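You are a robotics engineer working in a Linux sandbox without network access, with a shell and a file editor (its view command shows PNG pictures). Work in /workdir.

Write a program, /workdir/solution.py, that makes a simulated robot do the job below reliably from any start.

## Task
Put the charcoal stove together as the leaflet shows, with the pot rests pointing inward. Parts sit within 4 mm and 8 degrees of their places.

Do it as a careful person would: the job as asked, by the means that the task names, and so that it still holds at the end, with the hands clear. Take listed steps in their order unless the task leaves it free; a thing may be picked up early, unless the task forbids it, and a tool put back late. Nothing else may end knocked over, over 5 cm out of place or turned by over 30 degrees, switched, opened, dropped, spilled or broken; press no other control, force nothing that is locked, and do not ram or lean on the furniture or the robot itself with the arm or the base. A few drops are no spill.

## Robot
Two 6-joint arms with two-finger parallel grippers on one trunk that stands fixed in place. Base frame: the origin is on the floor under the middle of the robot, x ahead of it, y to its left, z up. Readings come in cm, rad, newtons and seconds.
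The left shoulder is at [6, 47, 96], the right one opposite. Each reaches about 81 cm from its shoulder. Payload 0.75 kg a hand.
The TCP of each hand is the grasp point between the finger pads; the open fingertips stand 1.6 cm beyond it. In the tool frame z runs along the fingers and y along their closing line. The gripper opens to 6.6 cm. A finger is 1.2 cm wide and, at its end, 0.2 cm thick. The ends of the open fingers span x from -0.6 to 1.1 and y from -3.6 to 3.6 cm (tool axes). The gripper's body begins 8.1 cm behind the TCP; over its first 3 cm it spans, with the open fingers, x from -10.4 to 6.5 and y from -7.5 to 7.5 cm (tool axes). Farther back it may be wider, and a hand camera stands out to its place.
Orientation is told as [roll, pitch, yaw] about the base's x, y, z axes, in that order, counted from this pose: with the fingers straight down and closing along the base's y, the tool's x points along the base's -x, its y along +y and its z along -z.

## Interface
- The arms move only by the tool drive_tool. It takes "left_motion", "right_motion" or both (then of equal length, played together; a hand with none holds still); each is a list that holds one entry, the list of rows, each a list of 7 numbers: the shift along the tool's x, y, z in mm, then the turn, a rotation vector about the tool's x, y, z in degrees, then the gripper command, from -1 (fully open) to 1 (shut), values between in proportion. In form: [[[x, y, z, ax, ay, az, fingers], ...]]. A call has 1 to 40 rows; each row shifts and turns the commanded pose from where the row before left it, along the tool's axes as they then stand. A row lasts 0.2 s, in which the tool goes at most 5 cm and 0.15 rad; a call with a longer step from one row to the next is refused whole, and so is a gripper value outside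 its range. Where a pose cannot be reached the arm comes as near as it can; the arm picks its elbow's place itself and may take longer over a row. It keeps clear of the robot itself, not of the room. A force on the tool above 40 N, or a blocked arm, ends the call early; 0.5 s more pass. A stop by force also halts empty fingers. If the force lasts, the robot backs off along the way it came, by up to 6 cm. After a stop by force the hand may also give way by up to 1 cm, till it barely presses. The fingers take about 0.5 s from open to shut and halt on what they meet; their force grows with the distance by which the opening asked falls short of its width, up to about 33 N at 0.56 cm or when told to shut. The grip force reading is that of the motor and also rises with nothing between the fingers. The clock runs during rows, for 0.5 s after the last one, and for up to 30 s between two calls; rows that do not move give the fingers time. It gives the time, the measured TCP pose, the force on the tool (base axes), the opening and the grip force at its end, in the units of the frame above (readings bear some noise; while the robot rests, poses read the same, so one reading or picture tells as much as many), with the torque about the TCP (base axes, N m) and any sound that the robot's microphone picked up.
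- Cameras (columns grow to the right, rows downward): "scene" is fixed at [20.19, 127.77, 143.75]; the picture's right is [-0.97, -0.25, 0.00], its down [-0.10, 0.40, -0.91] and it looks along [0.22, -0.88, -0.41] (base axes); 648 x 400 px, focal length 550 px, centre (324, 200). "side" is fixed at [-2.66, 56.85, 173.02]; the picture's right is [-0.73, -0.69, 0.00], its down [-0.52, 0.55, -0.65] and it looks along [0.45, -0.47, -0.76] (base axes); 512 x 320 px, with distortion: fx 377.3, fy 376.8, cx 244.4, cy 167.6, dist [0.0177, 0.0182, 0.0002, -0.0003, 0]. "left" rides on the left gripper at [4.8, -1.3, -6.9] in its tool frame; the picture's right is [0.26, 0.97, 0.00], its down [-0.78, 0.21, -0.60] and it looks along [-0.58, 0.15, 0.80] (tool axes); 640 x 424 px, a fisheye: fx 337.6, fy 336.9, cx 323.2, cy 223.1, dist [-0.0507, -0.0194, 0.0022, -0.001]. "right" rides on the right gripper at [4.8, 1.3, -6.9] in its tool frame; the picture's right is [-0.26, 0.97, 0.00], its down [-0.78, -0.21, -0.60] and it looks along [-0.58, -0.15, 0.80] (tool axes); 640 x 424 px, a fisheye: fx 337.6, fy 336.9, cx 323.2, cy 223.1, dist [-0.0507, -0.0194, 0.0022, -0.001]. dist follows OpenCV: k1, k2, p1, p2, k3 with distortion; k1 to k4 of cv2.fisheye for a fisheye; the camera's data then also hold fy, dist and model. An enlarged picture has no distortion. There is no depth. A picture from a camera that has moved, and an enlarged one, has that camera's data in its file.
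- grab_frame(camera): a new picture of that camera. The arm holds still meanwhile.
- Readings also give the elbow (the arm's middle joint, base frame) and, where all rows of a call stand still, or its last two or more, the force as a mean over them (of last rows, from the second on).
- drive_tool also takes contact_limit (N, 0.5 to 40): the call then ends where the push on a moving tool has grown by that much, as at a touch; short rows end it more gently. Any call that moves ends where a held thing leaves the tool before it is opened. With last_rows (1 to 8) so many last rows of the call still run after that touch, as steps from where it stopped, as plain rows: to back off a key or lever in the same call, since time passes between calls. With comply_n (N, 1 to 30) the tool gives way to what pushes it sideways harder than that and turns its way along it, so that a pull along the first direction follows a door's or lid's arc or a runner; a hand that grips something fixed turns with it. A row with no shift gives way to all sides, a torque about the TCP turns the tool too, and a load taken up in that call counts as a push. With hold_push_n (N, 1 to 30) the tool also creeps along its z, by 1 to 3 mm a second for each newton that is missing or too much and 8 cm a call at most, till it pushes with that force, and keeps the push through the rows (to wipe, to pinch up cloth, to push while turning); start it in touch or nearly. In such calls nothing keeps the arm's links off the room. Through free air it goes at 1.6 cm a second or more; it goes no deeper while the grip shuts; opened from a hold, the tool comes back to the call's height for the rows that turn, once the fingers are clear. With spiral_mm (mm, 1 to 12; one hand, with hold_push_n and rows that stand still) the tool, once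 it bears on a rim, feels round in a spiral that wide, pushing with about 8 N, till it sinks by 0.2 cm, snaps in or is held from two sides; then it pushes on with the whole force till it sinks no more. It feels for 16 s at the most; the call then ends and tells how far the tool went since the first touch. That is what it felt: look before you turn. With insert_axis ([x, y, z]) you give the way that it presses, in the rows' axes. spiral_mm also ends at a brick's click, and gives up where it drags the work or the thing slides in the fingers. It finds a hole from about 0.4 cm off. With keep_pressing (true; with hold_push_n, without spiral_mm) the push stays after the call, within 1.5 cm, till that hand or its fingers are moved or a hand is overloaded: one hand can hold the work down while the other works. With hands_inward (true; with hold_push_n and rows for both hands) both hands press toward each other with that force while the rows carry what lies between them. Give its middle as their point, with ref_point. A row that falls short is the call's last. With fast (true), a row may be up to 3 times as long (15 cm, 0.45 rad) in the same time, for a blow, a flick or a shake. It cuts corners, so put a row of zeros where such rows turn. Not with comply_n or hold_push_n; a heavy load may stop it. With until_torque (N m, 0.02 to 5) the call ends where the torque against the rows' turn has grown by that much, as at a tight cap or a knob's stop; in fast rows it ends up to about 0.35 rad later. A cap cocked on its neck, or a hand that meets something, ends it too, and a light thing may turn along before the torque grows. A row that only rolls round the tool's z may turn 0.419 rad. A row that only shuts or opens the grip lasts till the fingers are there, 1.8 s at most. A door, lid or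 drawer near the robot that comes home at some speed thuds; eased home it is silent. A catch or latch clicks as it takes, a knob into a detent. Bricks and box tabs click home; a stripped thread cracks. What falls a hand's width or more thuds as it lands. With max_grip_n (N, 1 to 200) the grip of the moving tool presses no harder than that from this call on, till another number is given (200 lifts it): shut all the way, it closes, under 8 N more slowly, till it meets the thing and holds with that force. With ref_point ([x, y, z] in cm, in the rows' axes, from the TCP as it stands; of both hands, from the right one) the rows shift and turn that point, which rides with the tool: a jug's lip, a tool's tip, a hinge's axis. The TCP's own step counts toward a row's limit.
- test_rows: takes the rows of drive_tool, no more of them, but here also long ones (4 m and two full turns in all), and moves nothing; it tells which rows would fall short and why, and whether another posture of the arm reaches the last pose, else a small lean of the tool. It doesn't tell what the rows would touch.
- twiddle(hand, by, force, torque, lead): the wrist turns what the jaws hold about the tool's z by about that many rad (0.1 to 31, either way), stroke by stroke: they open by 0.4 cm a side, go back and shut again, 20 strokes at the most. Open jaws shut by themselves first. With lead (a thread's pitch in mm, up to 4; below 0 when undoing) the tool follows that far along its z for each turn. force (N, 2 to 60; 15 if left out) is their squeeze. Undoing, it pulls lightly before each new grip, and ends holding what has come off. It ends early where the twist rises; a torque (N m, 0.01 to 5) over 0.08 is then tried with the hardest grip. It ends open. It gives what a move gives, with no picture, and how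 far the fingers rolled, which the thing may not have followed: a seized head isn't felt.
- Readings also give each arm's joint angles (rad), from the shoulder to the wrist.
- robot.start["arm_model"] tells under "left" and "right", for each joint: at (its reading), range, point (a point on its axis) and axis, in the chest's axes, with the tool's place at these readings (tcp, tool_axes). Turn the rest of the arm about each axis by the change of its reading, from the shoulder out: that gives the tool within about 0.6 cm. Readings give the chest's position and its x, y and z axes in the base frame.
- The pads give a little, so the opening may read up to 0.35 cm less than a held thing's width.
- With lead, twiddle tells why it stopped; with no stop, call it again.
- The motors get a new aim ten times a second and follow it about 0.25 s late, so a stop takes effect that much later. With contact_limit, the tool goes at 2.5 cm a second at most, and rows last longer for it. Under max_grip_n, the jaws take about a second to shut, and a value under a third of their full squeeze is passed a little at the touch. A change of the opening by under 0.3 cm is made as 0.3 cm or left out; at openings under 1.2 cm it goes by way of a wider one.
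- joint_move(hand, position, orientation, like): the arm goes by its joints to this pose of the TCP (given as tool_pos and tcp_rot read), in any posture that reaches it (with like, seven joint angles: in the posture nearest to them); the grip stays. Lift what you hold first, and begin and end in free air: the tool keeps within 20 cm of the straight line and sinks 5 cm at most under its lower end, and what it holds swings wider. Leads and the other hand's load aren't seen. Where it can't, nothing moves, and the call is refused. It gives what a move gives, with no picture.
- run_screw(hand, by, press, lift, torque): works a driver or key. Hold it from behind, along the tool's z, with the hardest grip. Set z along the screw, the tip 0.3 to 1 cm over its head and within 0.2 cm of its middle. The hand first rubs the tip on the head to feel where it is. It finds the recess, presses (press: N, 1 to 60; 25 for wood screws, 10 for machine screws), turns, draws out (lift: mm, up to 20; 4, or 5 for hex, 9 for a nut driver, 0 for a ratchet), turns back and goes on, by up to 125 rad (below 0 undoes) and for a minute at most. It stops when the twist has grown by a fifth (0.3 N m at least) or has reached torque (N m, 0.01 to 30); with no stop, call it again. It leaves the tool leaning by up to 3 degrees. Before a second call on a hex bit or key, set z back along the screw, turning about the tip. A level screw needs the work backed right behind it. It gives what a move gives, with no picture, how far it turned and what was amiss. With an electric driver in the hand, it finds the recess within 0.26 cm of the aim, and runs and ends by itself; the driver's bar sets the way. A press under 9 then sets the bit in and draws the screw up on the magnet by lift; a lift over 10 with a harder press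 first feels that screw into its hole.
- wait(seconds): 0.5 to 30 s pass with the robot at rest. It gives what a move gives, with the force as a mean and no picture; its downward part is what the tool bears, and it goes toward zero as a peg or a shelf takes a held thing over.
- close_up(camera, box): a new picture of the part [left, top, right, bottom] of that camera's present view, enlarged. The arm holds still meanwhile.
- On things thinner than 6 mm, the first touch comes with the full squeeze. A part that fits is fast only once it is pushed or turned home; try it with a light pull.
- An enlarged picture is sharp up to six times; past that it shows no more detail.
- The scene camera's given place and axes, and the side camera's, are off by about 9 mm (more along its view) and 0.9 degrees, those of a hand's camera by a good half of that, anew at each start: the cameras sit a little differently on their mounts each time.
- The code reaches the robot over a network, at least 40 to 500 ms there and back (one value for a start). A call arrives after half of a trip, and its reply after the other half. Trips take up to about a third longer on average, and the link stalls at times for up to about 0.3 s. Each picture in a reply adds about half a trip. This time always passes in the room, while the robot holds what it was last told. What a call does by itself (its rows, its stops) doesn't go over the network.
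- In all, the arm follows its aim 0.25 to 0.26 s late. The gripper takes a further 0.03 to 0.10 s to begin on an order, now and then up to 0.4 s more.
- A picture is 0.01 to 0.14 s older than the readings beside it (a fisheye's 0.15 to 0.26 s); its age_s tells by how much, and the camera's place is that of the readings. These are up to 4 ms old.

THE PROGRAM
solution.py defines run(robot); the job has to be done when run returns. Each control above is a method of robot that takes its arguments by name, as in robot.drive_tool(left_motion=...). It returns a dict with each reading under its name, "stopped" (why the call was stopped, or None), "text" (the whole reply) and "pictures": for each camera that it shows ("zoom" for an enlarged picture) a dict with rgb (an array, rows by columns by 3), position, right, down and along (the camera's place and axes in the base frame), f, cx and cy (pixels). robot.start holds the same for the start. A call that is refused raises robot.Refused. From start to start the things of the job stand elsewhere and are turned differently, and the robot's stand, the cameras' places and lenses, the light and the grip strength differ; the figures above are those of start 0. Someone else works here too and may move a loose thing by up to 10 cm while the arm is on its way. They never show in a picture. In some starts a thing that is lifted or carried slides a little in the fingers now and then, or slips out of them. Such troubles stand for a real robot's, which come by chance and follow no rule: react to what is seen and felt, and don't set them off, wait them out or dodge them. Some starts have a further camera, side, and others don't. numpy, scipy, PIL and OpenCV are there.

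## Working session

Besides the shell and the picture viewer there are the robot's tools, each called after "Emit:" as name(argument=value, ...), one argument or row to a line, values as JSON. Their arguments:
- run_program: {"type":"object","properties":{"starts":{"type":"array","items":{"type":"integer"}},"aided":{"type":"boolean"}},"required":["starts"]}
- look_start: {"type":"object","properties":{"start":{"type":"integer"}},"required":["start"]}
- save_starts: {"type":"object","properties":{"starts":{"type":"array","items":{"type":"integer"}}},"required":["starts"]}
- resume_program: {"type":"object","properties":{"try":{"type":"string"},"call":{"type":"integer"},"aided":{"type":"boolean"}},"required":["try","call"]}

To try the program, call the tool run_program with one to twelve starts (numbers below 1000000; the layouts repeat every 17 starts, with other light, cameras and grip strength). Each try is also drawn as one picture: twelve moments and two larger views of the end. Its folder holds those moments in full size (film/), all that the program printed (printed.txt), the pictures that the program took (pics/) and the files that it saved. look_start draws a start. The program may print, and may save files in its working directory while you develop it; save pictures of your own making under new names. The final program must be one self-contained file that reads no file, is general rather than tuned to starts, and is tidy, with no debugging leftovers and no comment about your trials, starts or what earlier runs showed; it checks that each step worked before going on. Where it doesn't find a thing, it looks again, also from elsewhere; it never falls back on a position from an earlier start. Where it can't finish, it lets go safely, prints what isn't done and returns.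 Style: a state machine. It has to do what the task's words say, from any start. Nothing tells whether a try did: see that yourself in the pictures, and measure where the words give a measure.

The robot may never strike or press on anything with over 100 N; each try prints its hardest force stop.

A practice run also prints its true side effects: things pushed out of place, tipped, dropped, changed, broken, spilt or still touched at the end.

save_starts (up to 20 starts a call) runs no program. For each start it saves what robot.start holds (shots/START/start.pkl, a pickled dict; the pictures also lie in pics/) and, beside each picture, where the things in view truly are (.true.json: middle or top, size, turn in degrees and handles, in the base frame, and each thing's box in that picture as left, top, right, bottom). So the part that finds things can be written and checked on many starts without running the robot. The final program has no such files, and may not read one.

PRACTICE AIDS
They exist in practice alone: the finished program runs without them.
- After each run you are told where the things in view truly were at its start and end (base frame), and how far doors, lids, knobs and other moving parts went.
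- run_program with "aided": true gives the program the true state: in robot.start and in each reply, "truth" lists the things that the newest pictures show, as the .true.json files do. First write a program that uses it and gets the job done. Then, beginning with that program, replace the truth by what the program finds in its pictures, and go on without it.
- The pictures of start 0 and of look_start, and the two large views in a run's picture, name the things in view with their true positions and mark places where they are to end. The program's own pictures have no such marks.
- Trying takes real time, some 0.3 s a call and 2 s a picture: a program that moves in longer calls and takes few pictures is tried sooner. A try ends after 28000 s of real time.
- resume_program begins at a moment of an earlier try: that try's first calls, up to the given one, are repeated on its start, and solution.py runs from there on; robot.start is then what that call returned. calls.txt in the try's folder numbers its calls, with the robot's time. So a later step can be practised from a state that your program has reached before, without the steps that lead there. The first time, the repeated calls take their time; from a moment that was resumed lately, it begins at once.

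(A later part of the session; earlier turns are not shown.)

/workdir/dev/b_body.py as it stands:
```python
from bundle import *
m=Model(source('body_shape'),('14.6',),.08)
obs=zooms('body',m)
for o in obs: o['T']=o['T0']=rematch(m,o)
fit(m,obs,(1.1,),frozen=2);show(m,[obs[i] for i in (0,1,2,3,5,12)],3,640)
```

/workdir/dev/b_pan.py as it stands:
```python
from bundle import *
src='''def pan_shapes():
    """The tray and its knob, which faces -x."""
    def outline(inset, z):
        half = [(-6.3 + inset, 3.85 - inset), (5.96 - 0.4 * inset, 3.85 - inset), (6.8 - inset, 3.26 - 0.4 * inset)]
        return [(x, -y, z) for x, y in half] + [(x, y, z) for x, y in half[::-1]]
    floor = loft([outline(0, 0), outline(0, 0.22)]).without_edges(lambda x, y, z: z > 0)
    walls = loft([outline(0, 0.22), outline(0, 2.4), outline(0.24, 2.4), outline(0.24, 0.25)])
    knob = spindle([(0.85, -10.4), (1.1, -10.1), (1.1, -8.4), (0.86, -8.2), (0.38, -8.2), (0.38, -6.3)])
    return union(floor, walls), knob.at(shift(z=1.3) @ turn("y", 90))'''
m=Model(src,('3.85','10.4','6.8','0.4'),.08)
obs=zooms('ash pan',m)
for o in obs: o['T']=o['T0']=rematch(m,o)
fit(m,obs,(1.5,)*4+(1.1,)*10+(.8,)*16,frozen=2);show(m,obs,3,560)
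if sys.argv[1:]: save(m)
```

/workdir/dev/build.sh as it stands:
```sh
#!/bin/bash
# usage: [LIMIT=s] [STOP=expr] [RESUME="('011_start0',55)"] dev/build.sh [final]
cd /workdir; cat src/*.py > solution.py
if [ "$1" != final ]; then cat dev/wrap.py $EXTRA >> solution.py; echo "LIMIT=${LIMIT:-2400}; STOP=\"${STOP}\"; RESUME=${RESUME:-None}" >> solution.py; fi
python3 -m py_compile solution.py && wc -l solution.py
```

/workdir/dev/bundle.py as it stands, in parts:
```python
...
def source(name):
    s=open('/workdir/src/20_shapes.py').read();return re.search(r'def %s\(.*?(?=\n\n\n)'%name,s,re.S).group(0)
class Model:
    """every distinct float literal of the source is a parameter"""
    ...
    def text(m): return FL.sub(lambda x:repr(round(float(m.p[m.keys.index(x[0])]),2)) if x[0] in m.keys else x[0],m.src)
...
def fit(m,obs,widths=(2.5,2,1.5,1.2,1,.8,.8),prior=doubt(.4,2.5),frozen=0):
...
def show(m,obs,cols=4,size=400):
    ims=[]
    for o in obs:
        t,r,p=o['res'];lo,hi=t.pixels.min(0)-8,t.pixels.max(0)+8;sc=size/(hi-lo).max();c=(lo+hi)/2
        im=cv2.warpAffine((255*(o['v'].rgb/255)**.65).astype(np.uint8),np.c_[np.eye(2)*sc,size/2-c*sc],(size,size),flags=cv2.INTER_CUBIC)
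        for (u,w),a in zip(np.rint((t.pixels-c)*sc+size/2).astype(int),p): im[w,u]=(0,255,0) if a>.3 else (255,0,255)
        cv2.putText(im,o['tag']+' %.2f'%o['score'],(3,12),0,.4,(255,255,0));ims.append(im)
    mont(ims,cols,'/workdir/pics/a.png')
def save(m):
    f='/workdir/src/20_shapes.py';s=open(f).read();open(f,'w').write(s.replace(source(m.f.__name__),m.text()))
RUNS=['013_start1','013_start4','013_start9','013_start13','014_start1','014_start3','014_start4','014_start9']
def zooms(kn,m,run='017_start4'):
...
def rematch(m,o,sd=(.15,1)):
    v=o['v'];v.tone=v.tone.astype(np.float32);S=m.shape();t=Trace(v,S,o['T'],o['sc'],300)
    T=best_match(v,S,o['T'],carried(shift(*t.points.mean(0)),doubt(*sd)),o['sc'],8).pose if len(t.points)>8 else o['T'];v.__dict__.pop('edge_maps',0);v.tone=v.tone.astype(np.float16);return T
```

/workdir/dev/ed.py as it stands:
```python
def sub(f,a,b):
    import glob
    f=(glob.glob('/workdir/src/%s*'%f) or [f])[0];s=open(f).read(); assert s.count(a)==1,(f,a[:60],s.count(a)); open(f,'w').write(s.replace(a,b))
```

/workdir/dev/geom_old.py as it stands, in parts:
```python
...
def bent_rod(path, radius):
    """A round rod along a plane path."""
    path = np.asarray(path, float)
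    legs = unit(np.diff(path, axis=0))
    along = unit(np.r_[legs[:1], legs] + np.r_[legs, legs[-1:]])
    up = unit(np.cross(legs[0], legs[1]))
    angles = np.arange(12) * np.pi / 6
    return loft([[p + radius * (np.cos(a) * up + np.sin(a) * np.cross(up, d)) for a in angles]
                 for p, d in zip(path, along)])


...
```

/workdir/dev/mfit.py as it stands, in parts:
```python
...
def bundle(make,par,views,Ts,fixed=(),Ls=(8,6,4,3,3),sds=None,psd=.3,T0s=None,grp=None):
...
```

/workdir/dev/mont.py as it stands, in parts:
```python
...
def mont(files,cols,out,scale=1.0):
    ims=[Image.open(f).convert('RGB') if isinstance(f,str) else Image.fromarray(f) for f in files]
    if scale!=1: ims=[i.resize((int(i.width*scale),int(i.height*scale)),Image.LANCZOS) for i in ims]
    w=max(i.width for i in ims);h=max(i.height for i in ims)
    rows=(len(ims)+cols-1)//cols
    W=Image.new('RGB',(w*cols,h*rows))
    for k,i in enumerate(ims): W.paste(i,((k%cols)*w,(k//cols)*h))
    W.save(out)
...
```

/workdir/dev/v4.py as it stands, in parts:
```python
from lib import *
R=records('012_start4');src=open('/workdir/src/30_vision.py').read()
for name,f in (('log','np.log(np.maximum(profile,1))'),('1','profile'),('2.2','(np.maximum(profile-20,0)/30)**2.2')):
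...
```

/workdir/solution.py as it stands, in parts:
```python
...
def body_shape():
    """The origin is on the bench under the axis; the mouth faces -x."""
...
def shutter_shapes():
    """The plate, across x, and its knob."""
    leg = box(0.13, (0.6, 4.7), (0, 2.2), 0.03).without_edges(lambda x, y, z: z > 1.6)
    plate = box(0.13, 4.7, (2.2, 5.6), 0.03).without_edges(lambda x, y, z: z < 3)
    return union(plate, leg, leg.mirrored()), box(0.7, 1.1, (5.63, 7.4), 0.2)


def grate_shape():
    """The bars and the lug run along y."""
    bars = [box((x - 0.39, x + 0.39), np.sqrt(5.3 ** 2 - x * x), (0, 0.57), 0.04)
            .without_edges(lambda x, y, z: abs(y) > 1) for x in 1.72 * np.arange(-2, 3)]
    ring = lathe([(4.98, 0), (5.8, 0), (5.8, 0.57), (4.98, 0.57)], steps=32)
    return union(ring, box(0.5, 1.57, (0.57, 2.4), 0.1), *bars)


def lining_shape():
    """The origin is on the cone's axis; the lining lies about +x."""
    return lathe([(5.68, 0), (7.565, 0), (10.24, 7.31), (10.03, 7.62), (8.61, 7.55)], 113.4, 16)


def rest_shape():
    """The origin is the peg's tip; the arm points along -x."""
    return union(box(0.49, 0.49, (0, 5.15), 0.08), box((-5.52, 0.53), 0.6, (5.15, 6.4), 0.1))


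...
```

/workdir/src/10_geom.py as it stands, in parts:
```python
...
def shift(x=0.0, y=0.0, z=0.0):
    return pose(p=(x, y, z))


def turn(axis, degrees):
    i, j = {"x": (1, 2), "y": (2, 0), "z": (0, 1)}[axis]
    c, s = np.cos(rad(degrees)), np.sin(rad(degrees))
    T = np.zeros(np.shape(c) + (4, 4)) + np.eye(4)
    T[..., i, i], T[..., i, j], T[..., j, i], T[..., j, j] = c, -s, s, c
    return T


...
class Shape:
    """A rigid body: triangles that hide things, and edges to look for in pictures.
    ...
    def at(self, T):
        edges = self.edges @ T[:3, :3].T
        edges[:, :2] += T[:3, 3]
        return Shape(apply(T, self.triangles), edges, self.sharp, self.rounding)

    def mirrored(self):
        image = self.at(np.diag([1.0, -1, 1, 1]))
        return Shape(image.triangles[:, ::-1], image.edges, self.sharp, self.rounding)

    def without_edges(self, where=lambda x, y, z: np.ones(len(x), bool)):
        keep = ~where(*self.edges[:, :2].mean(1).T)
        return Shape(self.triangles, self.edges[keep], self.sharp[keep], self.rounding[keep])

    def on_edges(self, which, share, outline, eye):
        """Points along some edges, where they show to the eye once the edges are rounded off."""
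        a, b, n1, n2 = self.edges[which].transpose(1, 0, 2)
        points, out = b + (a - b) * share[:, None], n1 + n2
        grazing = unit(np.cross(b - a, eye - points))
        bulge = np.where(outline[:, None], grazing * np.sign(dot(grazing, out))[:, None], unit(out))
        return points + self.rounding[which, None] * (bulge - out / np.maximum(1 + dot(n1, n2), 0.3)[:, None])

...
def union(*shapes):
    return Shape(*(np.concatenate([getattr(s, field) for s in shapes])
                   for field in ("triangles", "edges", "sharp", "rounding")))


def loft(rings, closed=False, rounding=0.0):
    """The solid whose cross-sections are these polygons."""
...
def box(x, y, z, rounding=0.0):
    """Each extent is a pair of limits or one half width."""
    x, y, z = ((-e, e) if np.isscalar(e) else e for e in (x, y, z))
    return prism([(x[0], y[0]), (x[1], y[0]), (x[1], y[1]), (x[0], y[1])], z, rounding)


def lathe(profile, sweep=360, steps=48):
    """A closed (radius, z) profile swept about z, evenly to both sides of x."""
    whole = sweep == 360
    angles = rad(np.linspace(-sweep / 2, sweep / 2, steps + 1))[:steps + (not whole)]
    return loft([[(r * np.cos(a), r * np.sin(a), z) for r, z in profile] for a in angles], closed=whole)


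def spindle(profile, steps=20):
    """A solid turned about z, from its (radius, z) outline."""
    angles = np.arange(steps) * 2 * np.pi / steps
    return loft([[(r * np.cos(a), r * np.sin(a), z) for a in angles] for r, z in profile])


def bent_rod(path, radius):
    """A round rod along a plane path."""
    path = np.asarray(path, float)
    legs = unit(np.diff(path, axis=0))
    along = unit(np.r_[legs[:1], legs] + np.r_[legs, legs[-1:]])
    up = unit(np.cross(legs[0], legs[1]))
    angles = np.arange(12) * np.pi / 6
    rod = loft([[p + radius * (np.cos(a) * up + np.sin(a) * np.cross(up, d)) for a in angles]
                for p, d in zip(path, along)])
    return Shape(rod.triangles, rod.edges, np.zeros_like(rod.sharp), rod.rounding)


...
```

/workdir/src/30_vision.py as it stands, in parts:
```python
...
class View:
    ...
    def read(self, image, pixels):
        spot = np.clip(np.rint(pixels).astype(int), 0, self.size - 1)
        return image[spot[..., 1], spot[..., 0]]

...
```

View /workdir/pics/a.png

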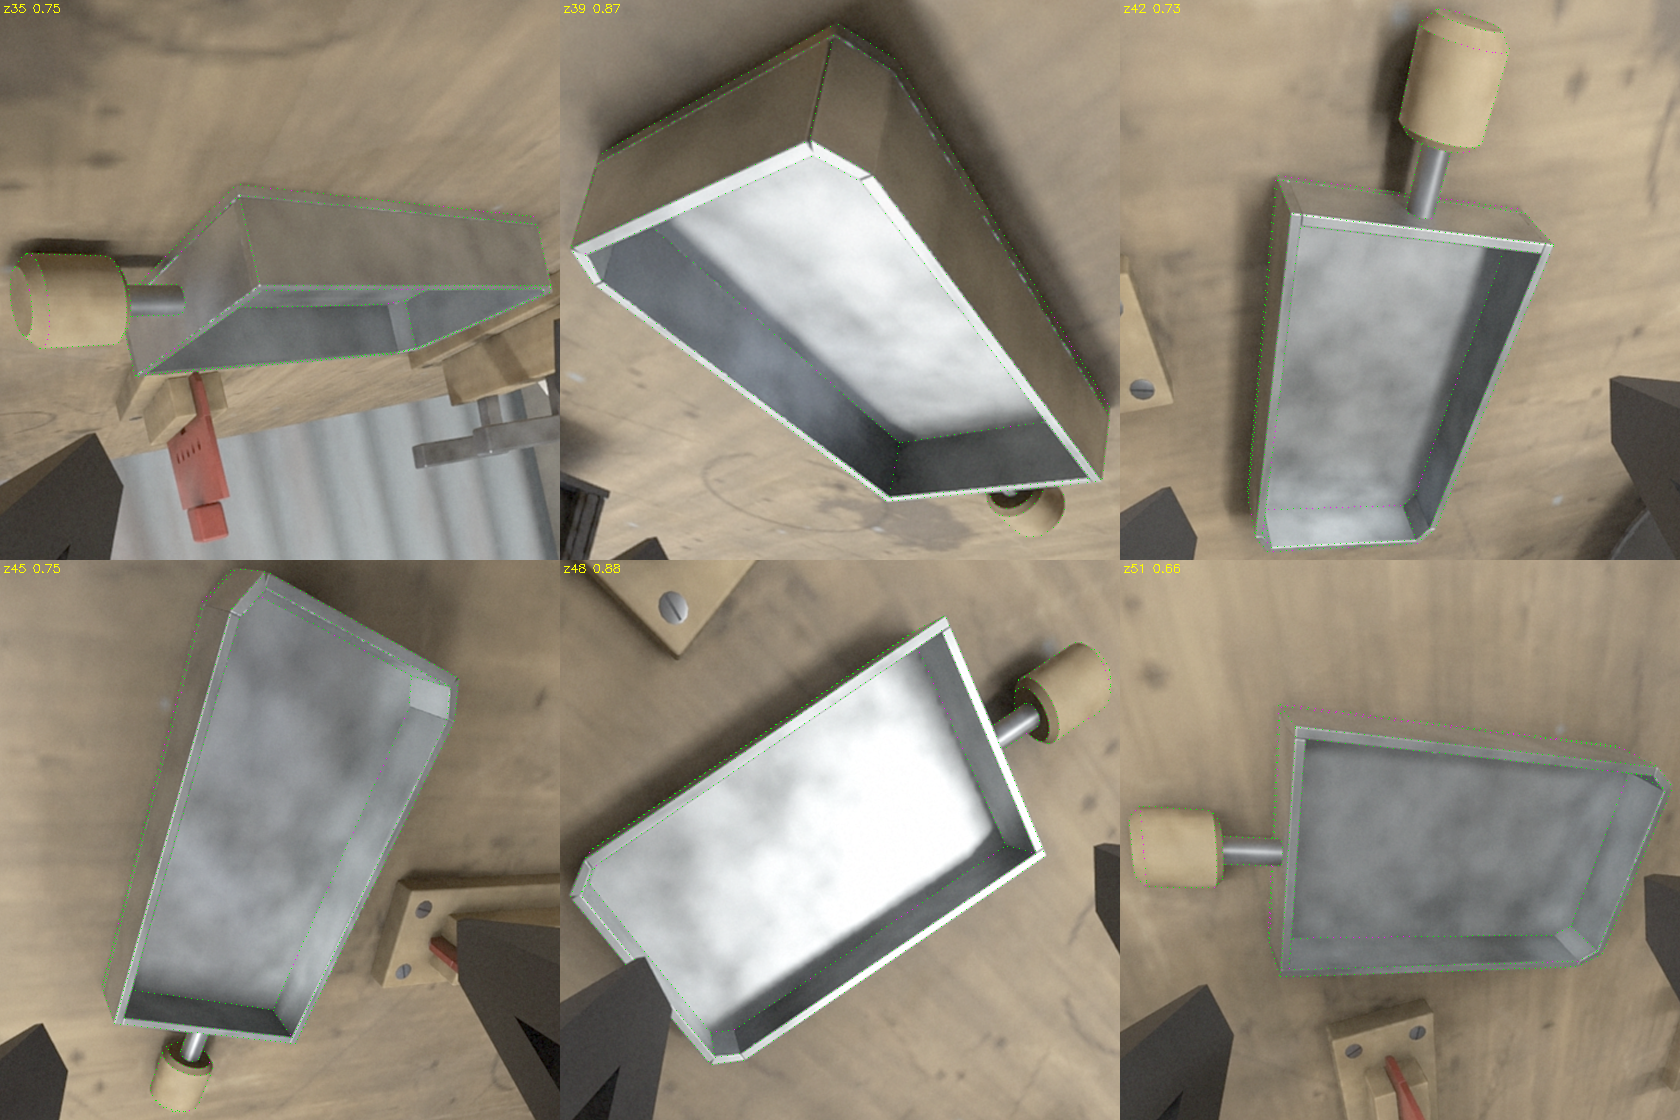

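```bash
cd /workdir; python3 - <<'E'
s=open('solution.py').read();a=open('src/10_geom.py').read();b=open('src/30_vision.py').read()
assert s.startswith(a) and b in s
open('src/20_shapes.py','w').write(s[len(a):s.index(b)])
t=open('dev/bundle.py').read().replace("s=open(f).read();open(f,'w').write(s.replace(source(m.f.__name__),m.text()))","s=open(f).read().replace(source(m.f.__name__),m.text());open(f,'w').write(s)")
open('dev/bundle.py','w').write(t)
E
wc -l src/20_shapes.py; mkdir -p bak; sed -i 's|^cd /workdir; cat|cd /workdir; tar czf bak/src_$(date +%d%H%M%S).tgz src; cat|' dev/build.sh; cd dev;  python3 b_pan.py save >/dev/null; timeout 500 python3 b_body.py | head -1
```

```text
91 src/20_shapes.py
w 1.1 score 0.766; Traceback (most recent call last):
  File "/workdir/dev/b_body.py", line 5, in <module>
    fit(m,obs,(1.1,),frozen=2);show(m,[obs[i] for i in (0,1,2,3,5,12)],3,640)
                               ~~~~^^^^^^^^^^^^^^^^^^^^^^^^^^^^^^^^^^^^^^^^^^
  File "/workdir/dev/bundle.py", line 57, in show
    t,r,p=o['res'];lo,hi=t.pixels.min(0)-8,t.pixels.max(0)+8;sc=size/(hi-lo).max();c=(lo+hi)/2
          ~^^^^^^^
KeyError: 'res'
```

View /workdir/pics/a.png

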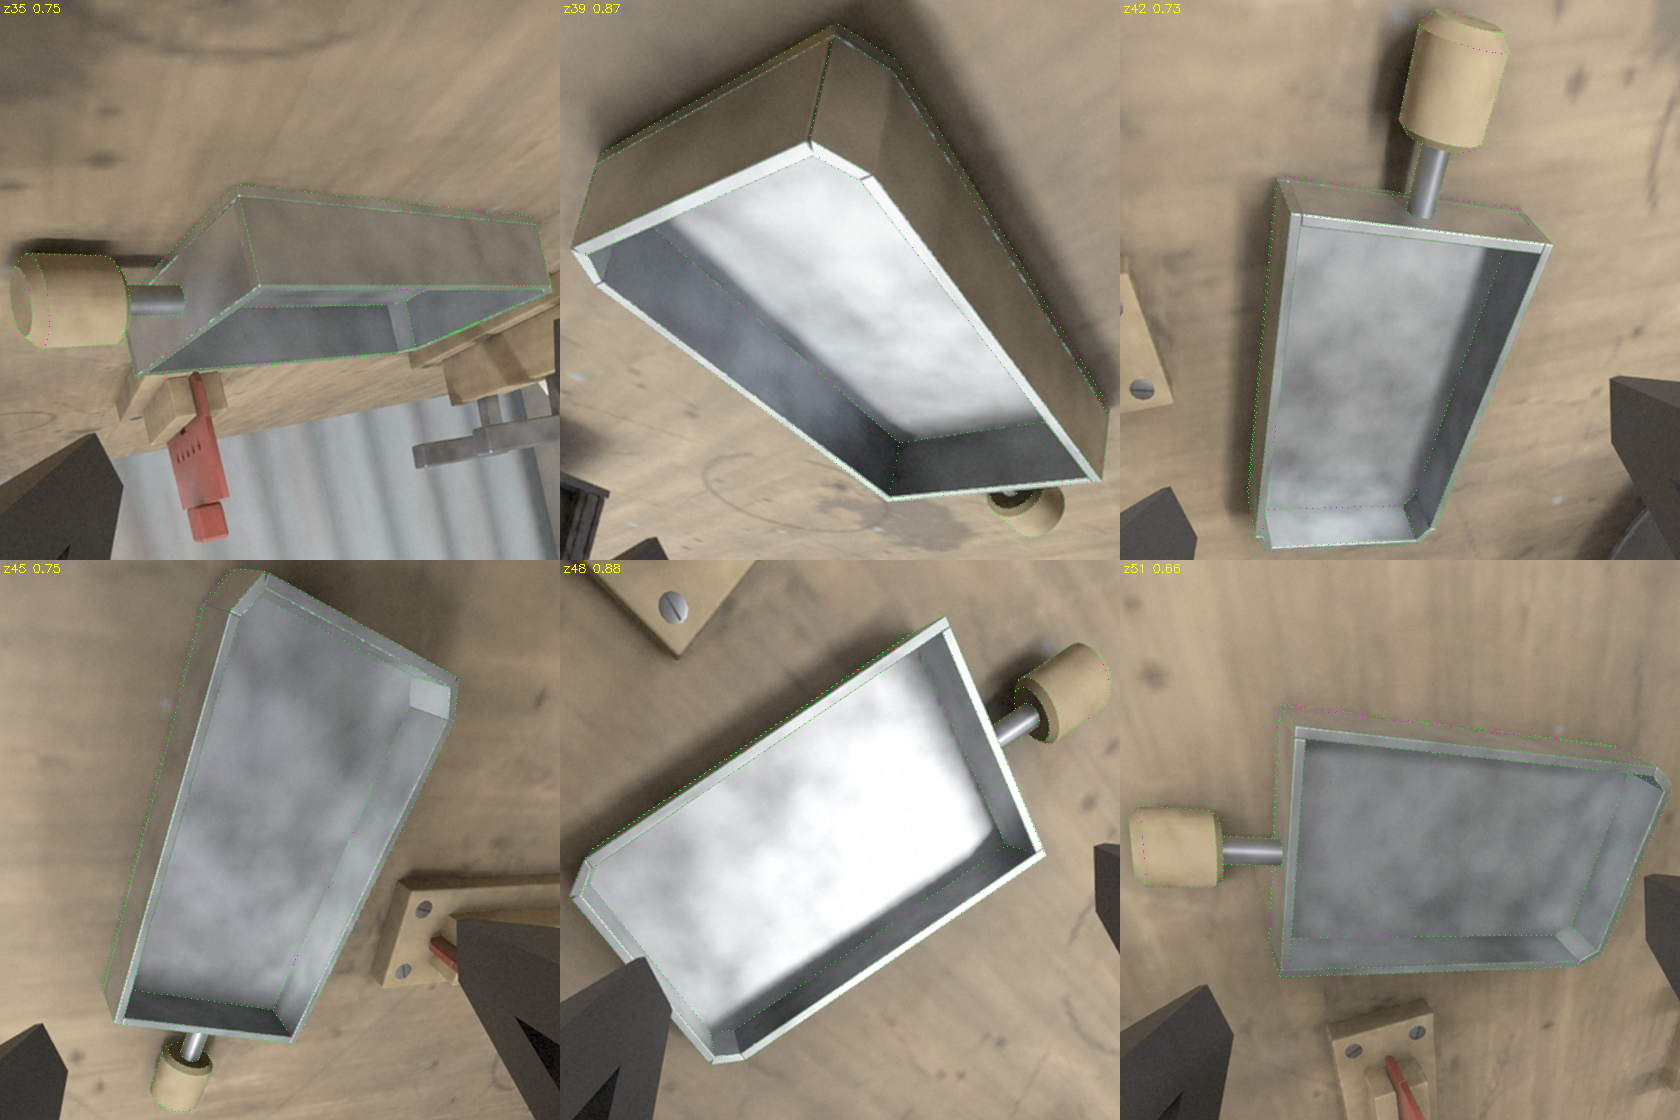

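```bash
cd /workdir/dev; rm ../pics/a.png; sed -i 's/(0,1,2,3,5,12)/(0,1,2,4,8,10)/' b_body.py; sed -i 's/o\[.sc.\],900)/o["sc"],2500 if "z" in o else 900)/' bundle.py; timeout 500 python3 b_body.py | head -1
```

```text
w 1.1 score 0.770; Traceback (most recent call last):
  File "/workdir/dev/b_body.py", line 5, in <module>
    fit(m,obs,(1.1,),frozen=2);show(m,[obs[i] for i in (0,1,2,4,8,10)],3,640)
                               ~~~~^^^^^^^^^^^^^^^^^^^^^^^^^^^^^^^^^^^^^^^^^^
  File "/workdir/dev/bundle.py", line 57, in show
    t,r,p=o['res'];lo,hi=t.pixels.min(0)-8,t.pixels.max(0)+8;sc=size/(hi-lo).max();c=(lo+hi)/2
          ~^^^^^^^
KeyError: 'res'
```

View /workdir/pics/a.png

```text
The path /workdir/pics/a.png does not exist. Please provide a valid path.
```

```bash
cd /workdir/dev; sed -i 's/;show(m,.*/;print([(i,o["tag"],round(float(o["score"]),2)) for i,o in enumerate(obs)]);show(m,[obs[i] for i in (0,1,2,3,4,8,10,13) if "res" in obs[i]][:6],3,640)/' b_body.py; timeout 500 python3 b_body.py | sed 2d; grep -E "see . body" ../runs/017_start4/log.txt | tail -14 | cut -c1-100
```

```text
w 1.1 score 0.770; 
[(0, 'z98', 0.0), (1, 'z101', 0.78), (2, 'z104', 0.73), (3, 'z107', 0.73), (4, 'z111', 0.74), (5, 'z114', 0.76), (6, 'z117', 0.78), (7, 'z122', 0.75), (8, 'z125', 0.82), (9, 'z129', 0.78), (10, 'z132', 0.78), (11, 'z136', 0.79), (12, 'z140', 0.81), (13, 'z143', 0.77)]
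97 274s    see l body True [0.81] [0.05 -0.40 0.36|-0.5 -0.3 -0.4] 
100 284s    see l body True [0.77] [0.02 -0.03 0.04|-0.1 -0.1 0.1] 
103 292s    see l body True [0.71] [-0.02 0.07 0.00|0.3 0.3 0.1] 
106 302s    see l body True [0.75] [-0.01 -0.10 0.02|0.0 -0.3 -0.1] 
110 315s    see r body True [0.76] [0.16 0.16 -0.01|-0.1 -0.1 0.1] 
113 322s    see r body True [0.72] [0.04 -0.02 -0.13|-0.2 -0.1 -0.1] 
116 329s    see r body True [0.73] [0.12 0.08 -0.02|0.0 -0.3 -0.0] 
121 348s    see l body True [0.65] [-0.13 -0.10 -0.10|0.2 -0.1 0.2] 
124 356s    see l body True [0.76] [-0.05 0.23 -0.27|0.4 0.1 0.1] 
128 369s    see l body True [0.72] [-0.02 -0.00 -0.06|0.1 -0.2 -0.1] 
131 377s    see l body True [0.74] [-0.02 0.01 -0.02|-0.0 -0.1 0.0] 
135 391s    see r body True [0.56 0.57] [-0.15 0.01 0.03|-0.2 -0.1 0.0] 
139 403s    see r body True [0.73] [-0.02 -0.01 -0.06|-0.1 -0.0 0.0] 
142 411s    see r body True [0.71] [-0.05 -0.02 0.03|-0.3 0.0 -0.1] 
```

View /workdir/pics/a.png

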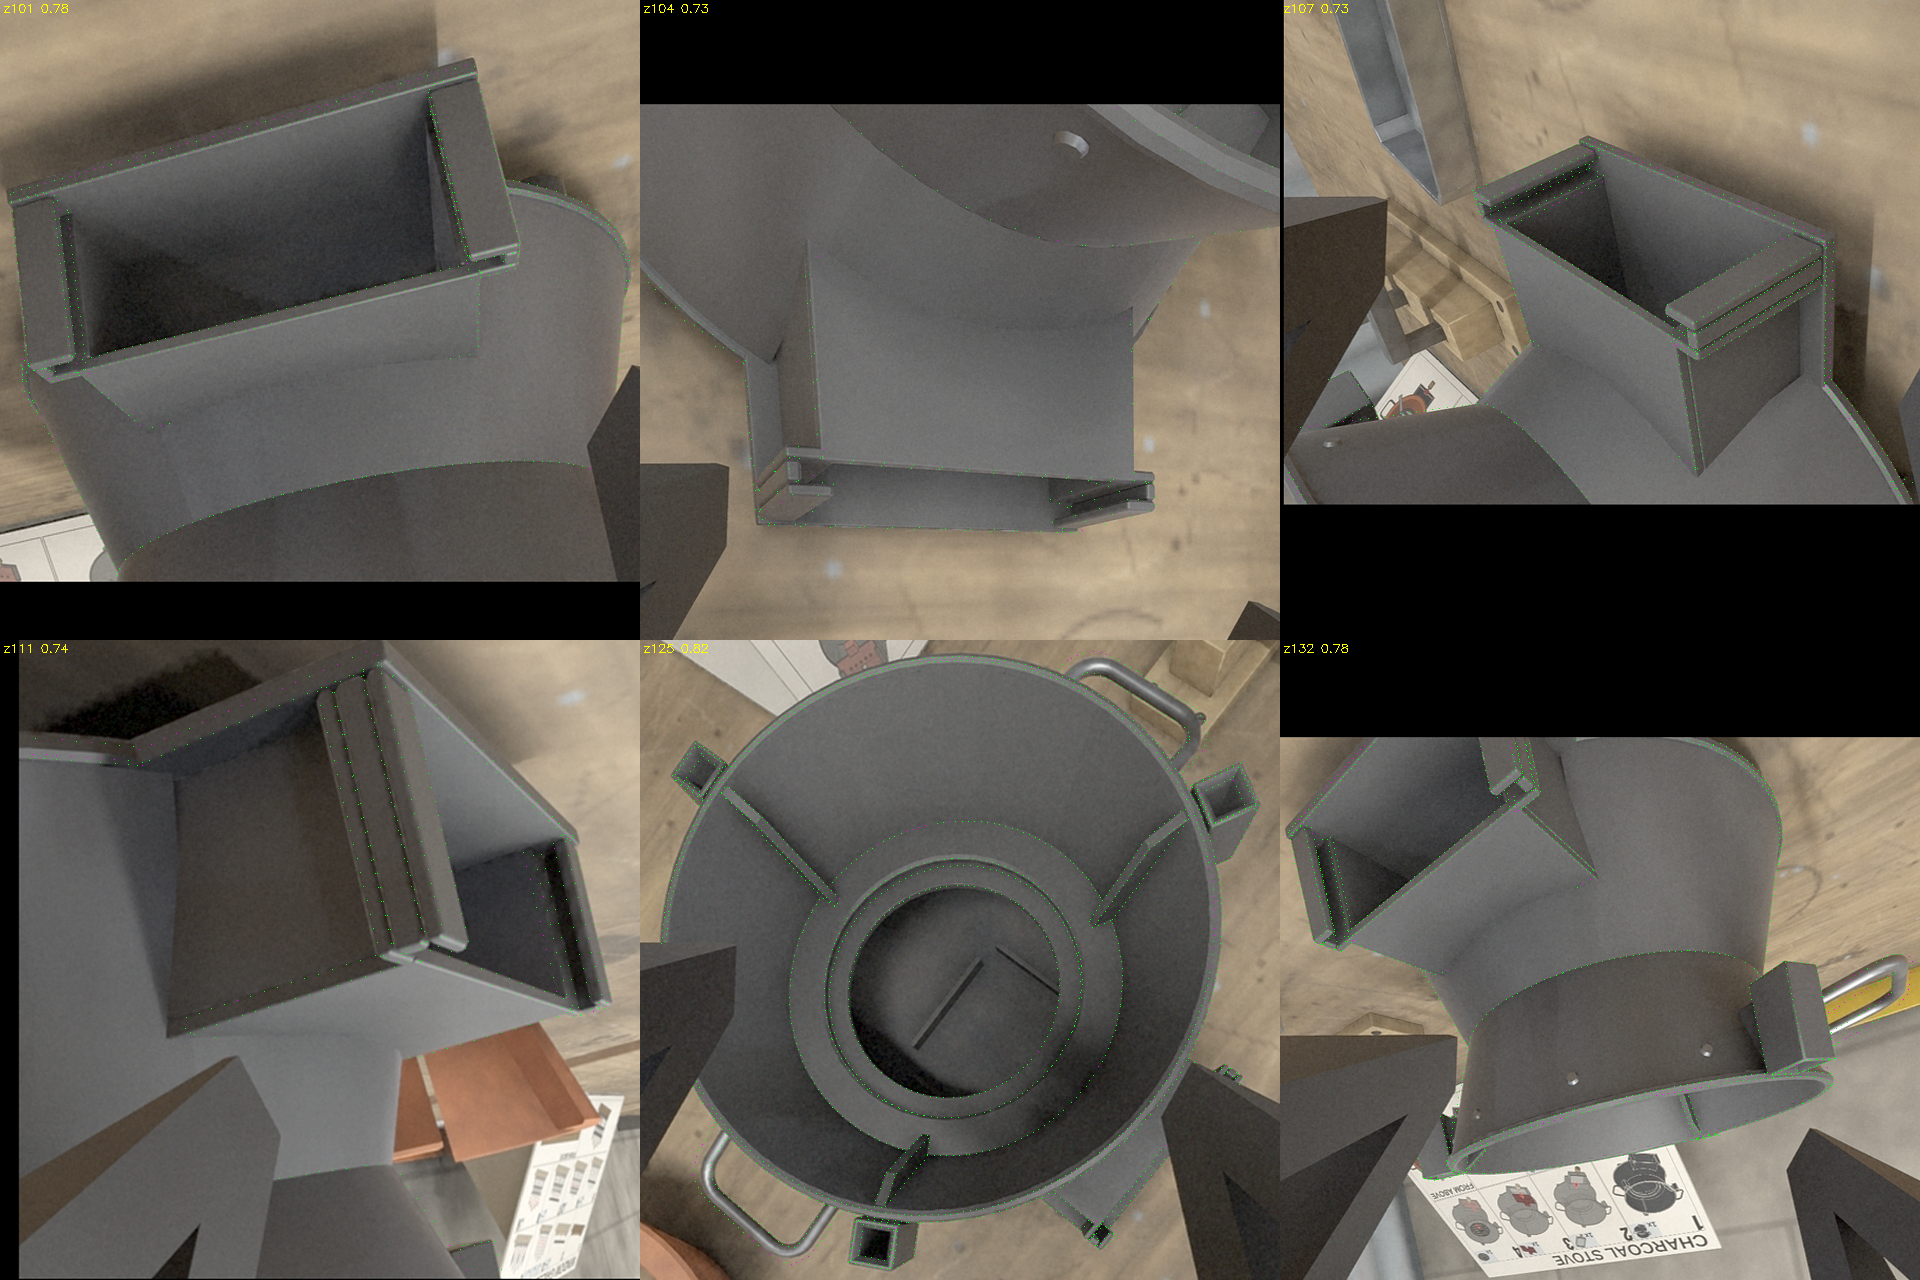

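```bash
cd /workdir/dev; cat > t.py <<'E'
from bundle import *
C=[]
with open('/workdir/runs/015_start1/close.pkl','rb') as f:
    for _ in range(10): C.append(pickle.load(f))
g=lambda i,x,y,s:cv2.resize((255*(C[i][2]['rgb'][y:y+s,x:x+s]/170).clip(0,1)**.7).astype(np.uint8),(480,480),interpolation=cv2.INTER_CUBIC)
mont([g(6,210,400,200),g(7,330,230,200),g(5,190,250,270)],3,'/workdir/pics/a.png')
E
python3 t.py
```

```text
(no output)
```

View /workdir/pics/a.png

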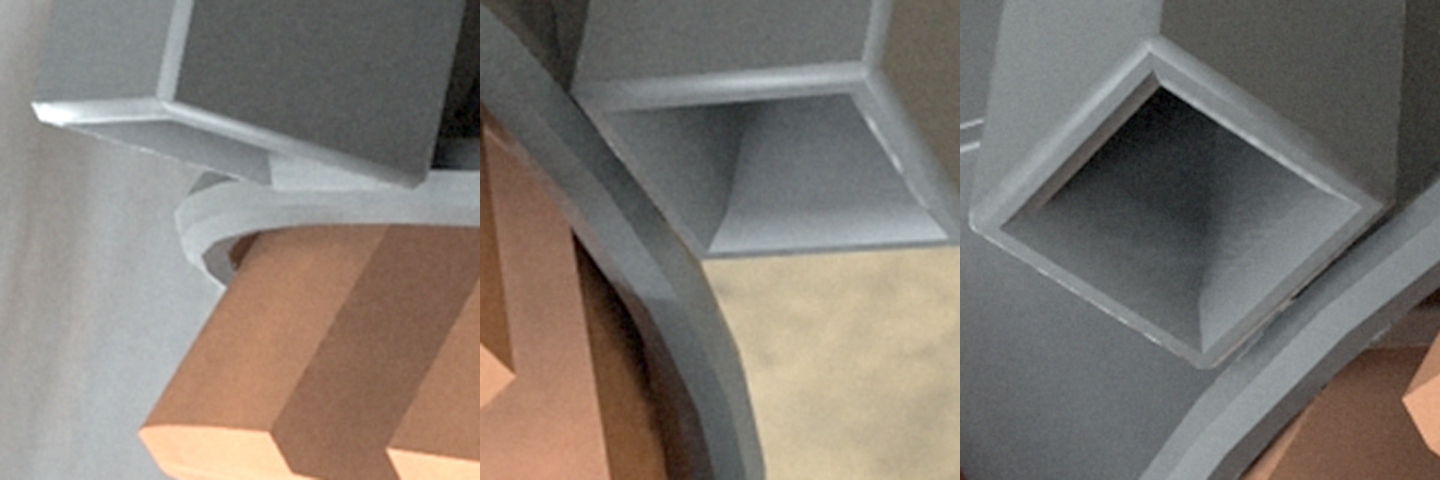

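```bash
cd /workdir/dev; python3 - <<'E'
from ed import sub
sub('10','''    def on_edges(self''','''    def smoothed(self, where=lambda x, y, z: True):
        blunt = np.asarray(where(*self.edges[:, :2].mean(1).T))
        return Shape(self.triangles, self.edges, self.sharp & ~blunt, self.rounding)

    def on_edges(self''')
sub('10','''    rod = loft([[p + radius * (np.cos(a) * up + np.sin(a) * np.cross(up, d)) for a in angles]
                for p, d in zip(path, along)])
    return Shape(rod.triangles, rod.edges, np.zeros_like(rod.sharp), rod.rounding)''','''    return loft([[p + radius * (np.cos(a) * up + np.sin(a) * np.cross(up, d)) for a in angles]
                 for p, d in zip(path, along)]).smoothed()''')
E
cat > b_body.py <<'E'
from bundle import *
src='''def body_shape():
    """The origin is on the bench under the axis; the mouth faces -x."""
    shell = lathe([(10.38, 1.8), (10.38, 2.2), (10.22, 2.2), (8.05, 8.58), (10.27, 14.27), (10.42, 14.38), (10.41, 14.55),
                   (10.28, 14.66), (10.1, 14.64), (10.0, 14.45), (7.76, 8.6), (6.02, 8.6), (5.98, 8.0), (5.03, 8.0),
                   (5.03, 1.8)]).smoothed(lambda x, y, z: z > 14)
    pieces = [shell.without_edges(lambda x, y, z: (z < 7) & ((np.hypot(x, y) < 6) | (x < 0) & (abs(y) < 5))),
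              box((-12.29, -8), 4.43, (5.77, 6.05), 0.04), box((-13.1, -8), 5.2, (1.8, 2.2), 0.04)]
    cheek = [box((-12.29, -8), (4.15, 4.43), (2.2, 5.77)).without_edges(),
             box((-13.1, -12.79), (4.2, 5.2), (2.2, 6.05), 0.06),
             box((-12.79, -12.29), (4.91, 5.2), (2.2, 6.05), 0.06),
             box((-12.29, -12.04), (4.2, 5.2), (2.2, 6.05), 0.06)]
    leg = np.array([(3.01, 9.3, 12.45), (3.01, 12.65, 11.56), (2.71, 13.33, 11.38), (2.03, 13.62, 11.3)])
    side = union(*cheek, bent_rod(np.r_[leg, leg[::-1] * (-1, 1, 1)], 0.34))
    socket = loft([[(11.26 + x * half, y * half, z) for x, y in ((-1, -1), (1, -1), (1, 1), (-1, 1))]
                   for half, z in ((0.83, 11.22), (0.83, 14.6), (0.747, 14.6), (0.583, 14.285))])
    rib = loft([[(6.89, y, 8.6), (8.71, y, 13.69), (9.93, y, 14.59), (7.81, y, 8.6)] for y in (-0.196, 0.196)])
    third = union(socket, rib, spindle([(0.7, 0), (0.7, 1.8)], 12).at(shift(8.1)))
    return union(*pieces, side, side.mirrored(), *(third.at(turn("z", a)) for a in (0, 120, 240)))'''
m=Model(src,('14.6','13.1','0.04','0.06'),.06)
obs=zooms('body',m)[1:]
for o in obs: o['T']=o['T0']=rematch(m,o)
fit(m,obs,(1.5,)*2+(1.1,)*6+(.8,)*14,frozen=1);show(m,[obs[i] for i in (0,3,7)],3,640)
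if sys.argv[1:]: save(m)
E
time timeout 560 python3 b_body.py
```

```text
w 1.5 score 0.815; w 1.1 score 0.803; w 0.8 score 0.761; w 0.8 score 0.767; w 0.8 score 0.770; w 0.8 score 0.768; 
10.38>10.21(0) 1.8>1.69(0) 2.2>2.11(0) 10.22>10.19(0) 8.05>8.06(0) 8.58>8.60(0) 10.27>10.12(2) 14.27>14.32(5) 10.42>10.29(1) 14.38>14.33(1) 10.41>10.34(0) 14.55>14.56(2) 10.28>10.24(1) 14.66>14.69(1) 10.1>10.08(1) 14.64>14.72(0) 10.0>10.00(5) 14.45>14.45(5) 7.76>7.79(1) 8.6>8.58(1) 6.02>5.97(0) 5.98>6.07(2) 8.0>8.00(2) 5.03>5.03(1) 12.29>12.27(0) 4.43>4.43(0) 5.77>5.78(0) 6.05>6.07(0) 5.2>5.19(0) 4.15>4.15(6) 12.79>12.81(0) 4.2>4.21(0) 4.91>4.92(0) 12.04>12.02(0) 3.01>2.97(0) 9.3>9.25(2) 12.45>12.52(1) 12.65>12.57(3) 11.56>11.48(1) 2.71>2.55(3) 13.33>13.20(3) 11.38>11.29(1) 2.03>1.95(3) 13.62>13.60(1) 11.3>11.22(1) 0.34>0.29(0) 11.26>11.28(0) 0.83>0.83(0) 11.22>11.25(1) 0.747>0.72(1) 0.583>0.54(1) 14.285>14.25(2) 6.89>6.87(2) 8.71>8.69(2) 13.69>13.64(3) 9.93>9.90(1) 14.59>14.57(2) 7.81>7.76(2) 0.196>0.19(0) 0.7>0.75(2) 8.1>8.13(3)
real	0m33.471s
user	0m32.452s
sys	0m0.395s
```

```bash
cd /workdir/dev; python3 - <<'E'
s=open('b_body.py').read()
for a,b in [('10.38, 1.8','10.21, 1.8'),('(10.38, 2.2), (10.22, 2.2)','(10.21, 2.2), (10.1, 2.2)'),('10.27, 14.27','10.12, 14.27'),('10.42,','10.29,'),('10.41,','10.34,'),('10.28,','10.24,'),('(10.1, 14.64','(10.08, 14.64'),('5.77','5.88'),('6.05','6.18'),('0.34','0.3')]: s=s.replace(a,b)
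s=s.replace('(10.3, 14.55','(10.34, 14.55')
s=s.replace("('14.6','13.1','0.04','0.06')","('1.8','2.2','13.1','0.04','0.06',os.environ.get('FIX'))").replace("(1.5,)*2+(1.1,)*6+(.8,)*14","(1.5,)*4+(1.1,)*14+(.8,)*14")
open('b_body.py','w').write(s)
E
(FIX=14.6 timeout 560 python3 b_body.py > /tmp/b1 &  timeout 560 python3 b_body.py >/tmp/b2; wait); cat /tmp/b1 /tmp/b2
```

```text
w 1.5 score 0.824; w 1.1 score 0.798; w 1.1 score 0.802; w 1.1 score 0.804; w 0.8 score 0.752; w 0.8 score 0.758; w 0.8 score 0.762; w 0.8 score 0.761; 
10.21>10.21(0) 10.1>10.17(0) 8.05>8.05(0) 8.58>8.67(0) 10.12>10.06(2) 14.27>14.31(4) 10.29>10.31(1) 14.38>14.47(1) 10.34>10.31(1) 14.55>14.56(3) 10.24>10.26(2) 14.66>14.64(1) 10.08>10.04(0) 14.64>14.70(0) 10.0>10.00(5) 14.45>14.45(5) 7.76>7.78(1) 8.6>8.56(1) 6.02>5.96(0) 5.98>6.05(1) 8.0>8.01(1) 5.03>5.02(1) 12.29>12.27(0) 4.43>4.41(0) 5.88>5.87(0) 6.18>6.16(0) 5.2>5.17(0) 4.15>4.15(6) 12.79>12.80(0) 4.2>4.20(0) 4.91>4.91(0) 12.04>12.01(0) 3.01>2.93(0) 9.3>9.25(2) 12.45>12.37(1) 12.65>12.54(3) 11.56>11.47(1) 2.71>2.52(3) 13.33>13.19(3) 11.38>11.32(1) 2.03>1.93(3) 13.62>13.55(0) 11.3>11.26(0) 0.3>0.29(0) 11.26>11.25(0) 0.83>0.83(0) 11.22>11.29(0) 0.747>0.81(0) 0.583>0.53(1) 14.285>14.27(2) 6.89>6.85(2) 8.71>8.66(2) 13.69>13.66(3) 9.93>9.87(1) 14.59>14.58(2) 7.81>7.72(2) 0.196>0.19(0) 0.7>0.73(1) 8.1>8.11(2)
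w 1.5 score 0.824; w 1.1 score 0.800; w 1.1 score 0.803; w 1.1 score 0.805; w 0.8 score 0.753; w 0.8 score 0.767; w 0.8 score 0.772; w 0.8 score 0.772; 
10.21>10.21(0) 10.1>10.17(0) 8.05>8.05(0) 8.58>8.69(0) 10.12>10.06(2) 14.27>14.28(4) 10.29>10.32(1) 14.38>14.50(1) 10.34>10.32(1) 14.55>14.61(3) 10.24>10.25(2) 14.66>14.72(2) 10.08>10.10(0) 14.64>14.79(0) 10.0>10.00(5) 14.45>14.45(5) 7.76>7.79(1) 8.6>8.61(1) 6.02>5.97(0) 5.98>6.07(2) 8.0>8.05(2) 5.03>5.02(1) 12.29>12.27(0) 4.43>4.42(0) 5.88>5.88(0) 6.18>6.17(0) 5.2>5.18(0) 4.15>4.15(6) 12.79>12.80(0) 4.2>4.20(0) 4.91>4.92(0) 12.04>12.01(0) 3.01>2.93(0) 9.3>9.23(2) 12.45>12.35(1) 12.65>12.53(3) 11.56>11.48(1) 2.71>2.52(3) 13.33>13.21(3) 11.38>11.35(1) 2.03>1.94(3) 13.62>13.58(1) 11.3>11.28(1) 0.3>0.29(0) 11.26>11.26(0) 0.83>0.83(0) 11.22>11.33(1) 14.6>14.68(0) 0.747>0.74(0) 0.583>0.54(1) 14.285>14.29(2) 6.89>6.86(2) 8.71>8.67(2) 13.69>13.69(3) 9.93>9.88(1) 14.59>14.62(2) 7.81>7.74(2) 0.196>0.19(0) 0.7>0.70(1) 8.1>8.07(2)
```

```bash
cd /workdir/dev; timeout 560 python3 b_body.py save >/dev/null; cat > b_parts.py <<'E'
from bundle import *
S={'shutter':('''def shutter_shapes():
    """The plate, across x, and its knob."""
    outline = [(0.6, 2.2), (0.6, 0.3), (0.9, 0), (4.35, 0), (4.7, 0.45), (4.7, 2.2)]
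    leg = loft([[(x, y, z) for y, z in outline] for x in (-0.13, 0.13)]).without_edges(lambda x, y, z: z > 2)
    plate = box(0.13, 4.7, (2.2, 5.6), 0.03).without_edges(lambda x, y, z: z < 3)
    notch = box(0.13, 0.6, (2.21, 5), 0.03).without_edges(lambda x, y, z: z > 3)
    return union(plate, notch, leg, leg.mirrored()), box(0.7, 1.1, (5.61, 7.4), 0.2)''',('7.4','4.7','0.03','2.2')),
'pot rest':('''def rest_shape():
    """The origin is the peg's tip; the arm points along -x."""
    return union(box(0.5, 0.5, (0, 5.2), 0.08), box((-5.6, 0.5), 0.6, (5.2, 6.4), 0.1))''',('6.4','5.6')),
'grate':('''def grate_shape():
    """The bars and the lug run along y."""
    bars = [box((x - 0.39, x + 0.39), np.sqrt(5.3 ** 2 - x * x), (0, 0.58), 0.04)
            .without_edges(lambda x, y, z: abs(y) > 1) for x in 1.72 * np.arange(-2, 3)]
    ring = lathe([(4.98, 0), (5.8, 0), (5.8, 0.57), (4.98, 0.57)], steps=32)
    return union(ring, box(0.5, 1.57, (0.58, 2.4), 0.1), *bars)''',('5.8','5.3')),
'lining':('''def lining_shape():
    """The origin is on the cone's axis; the lining lies about +x."""
    return lathe([(5.68, 0), (7.565, 0), (10.24, 7.31), (10.03, 7.6), (8.61, 7.55)], 11.34 * 10, 16)''',('7.6',))}
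ims=[]
for k in sys.argv[2:]:
    m=Model(*S[k],.06);obs=zooms(k,m)
    for o in obs: o['T']=o['T0']=rematch(m,o)
    fit(m,obs,(2,)*2+(1.5,)*4+(1.1,)*8+(.8,)*10,frozen=2);obs=[o for o in obs if 'res' in o];show(m,obs[1:4],3,500);ims.append(cv2.imread('/workdir/pics/a.png'))
    if sys.argv[1]=='save': save(m)
cv2.imwrite('/workdir/pics/a.png',np.vstack(ims))
E
timeout 500 python3 b_parts.py no "pot rest" shutter;  timeout 500 python3 b_parts.py no grate lining
```

```text
w 2 score 0.812; w 1.5 score 0.814; w 1.1 score 0.821; w 0.8 score 0.794; w 0.8 score 0.815; w 0.8 score 0.817; 
0.5>0.49(0) 5.2>5.04(0) 0.08>0.09(2) 0.6>0.60(0) 0.1>0.10(1)
w 2 score 0.889; w 1.5 score 0.872; w 1.1 score 0.860; w 0.8 score 0.834; w 0.8 score 0.838; w 0.8 score 0.839; 
0.6>0.60(1) 0.3>0.30(6) 0.9>0.90(6) 4.35>4.39(2) 0.45>0.47(2) 0.13>0.15(0) 5.6>5.61(0) 2.21>2.15(2) 0.7>0.69(0) 1.1>1.08(0) 5.61>5.64(1) 0.2>0.17(2)
w 2 score 0.874; w 1.5 score 0.841; w 1.1 score 0.801; w 0.8 score 0.743; w 0.8 score 0.753; w 0.8 score 0.755; 
0.39>0.37(0) 0.58>0.65(0) 0.04>0.06(1) 1.72>1.72(0) 4.98>5.00(0) 0.57>0.65(0) 0.5>0.49(0) 1.57>1.60(0) 2.4>2.46(0) 0.1>0.11(2)
w 2 score 0.888; w 1.5 score 0.883; w 1.1 score 0.877; w 0.8 score 0.863; w 0.8 score 0.865; w 0.8 score 0.865; 
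5.68>5.68(1) 7.565>7.58(1) 10.24>10.25(2) 7.31>7.39(0) 10.03>10.05(2) 8.61>8.63(2) 7.55>7.59(0) 11.34>11.35(1)
```

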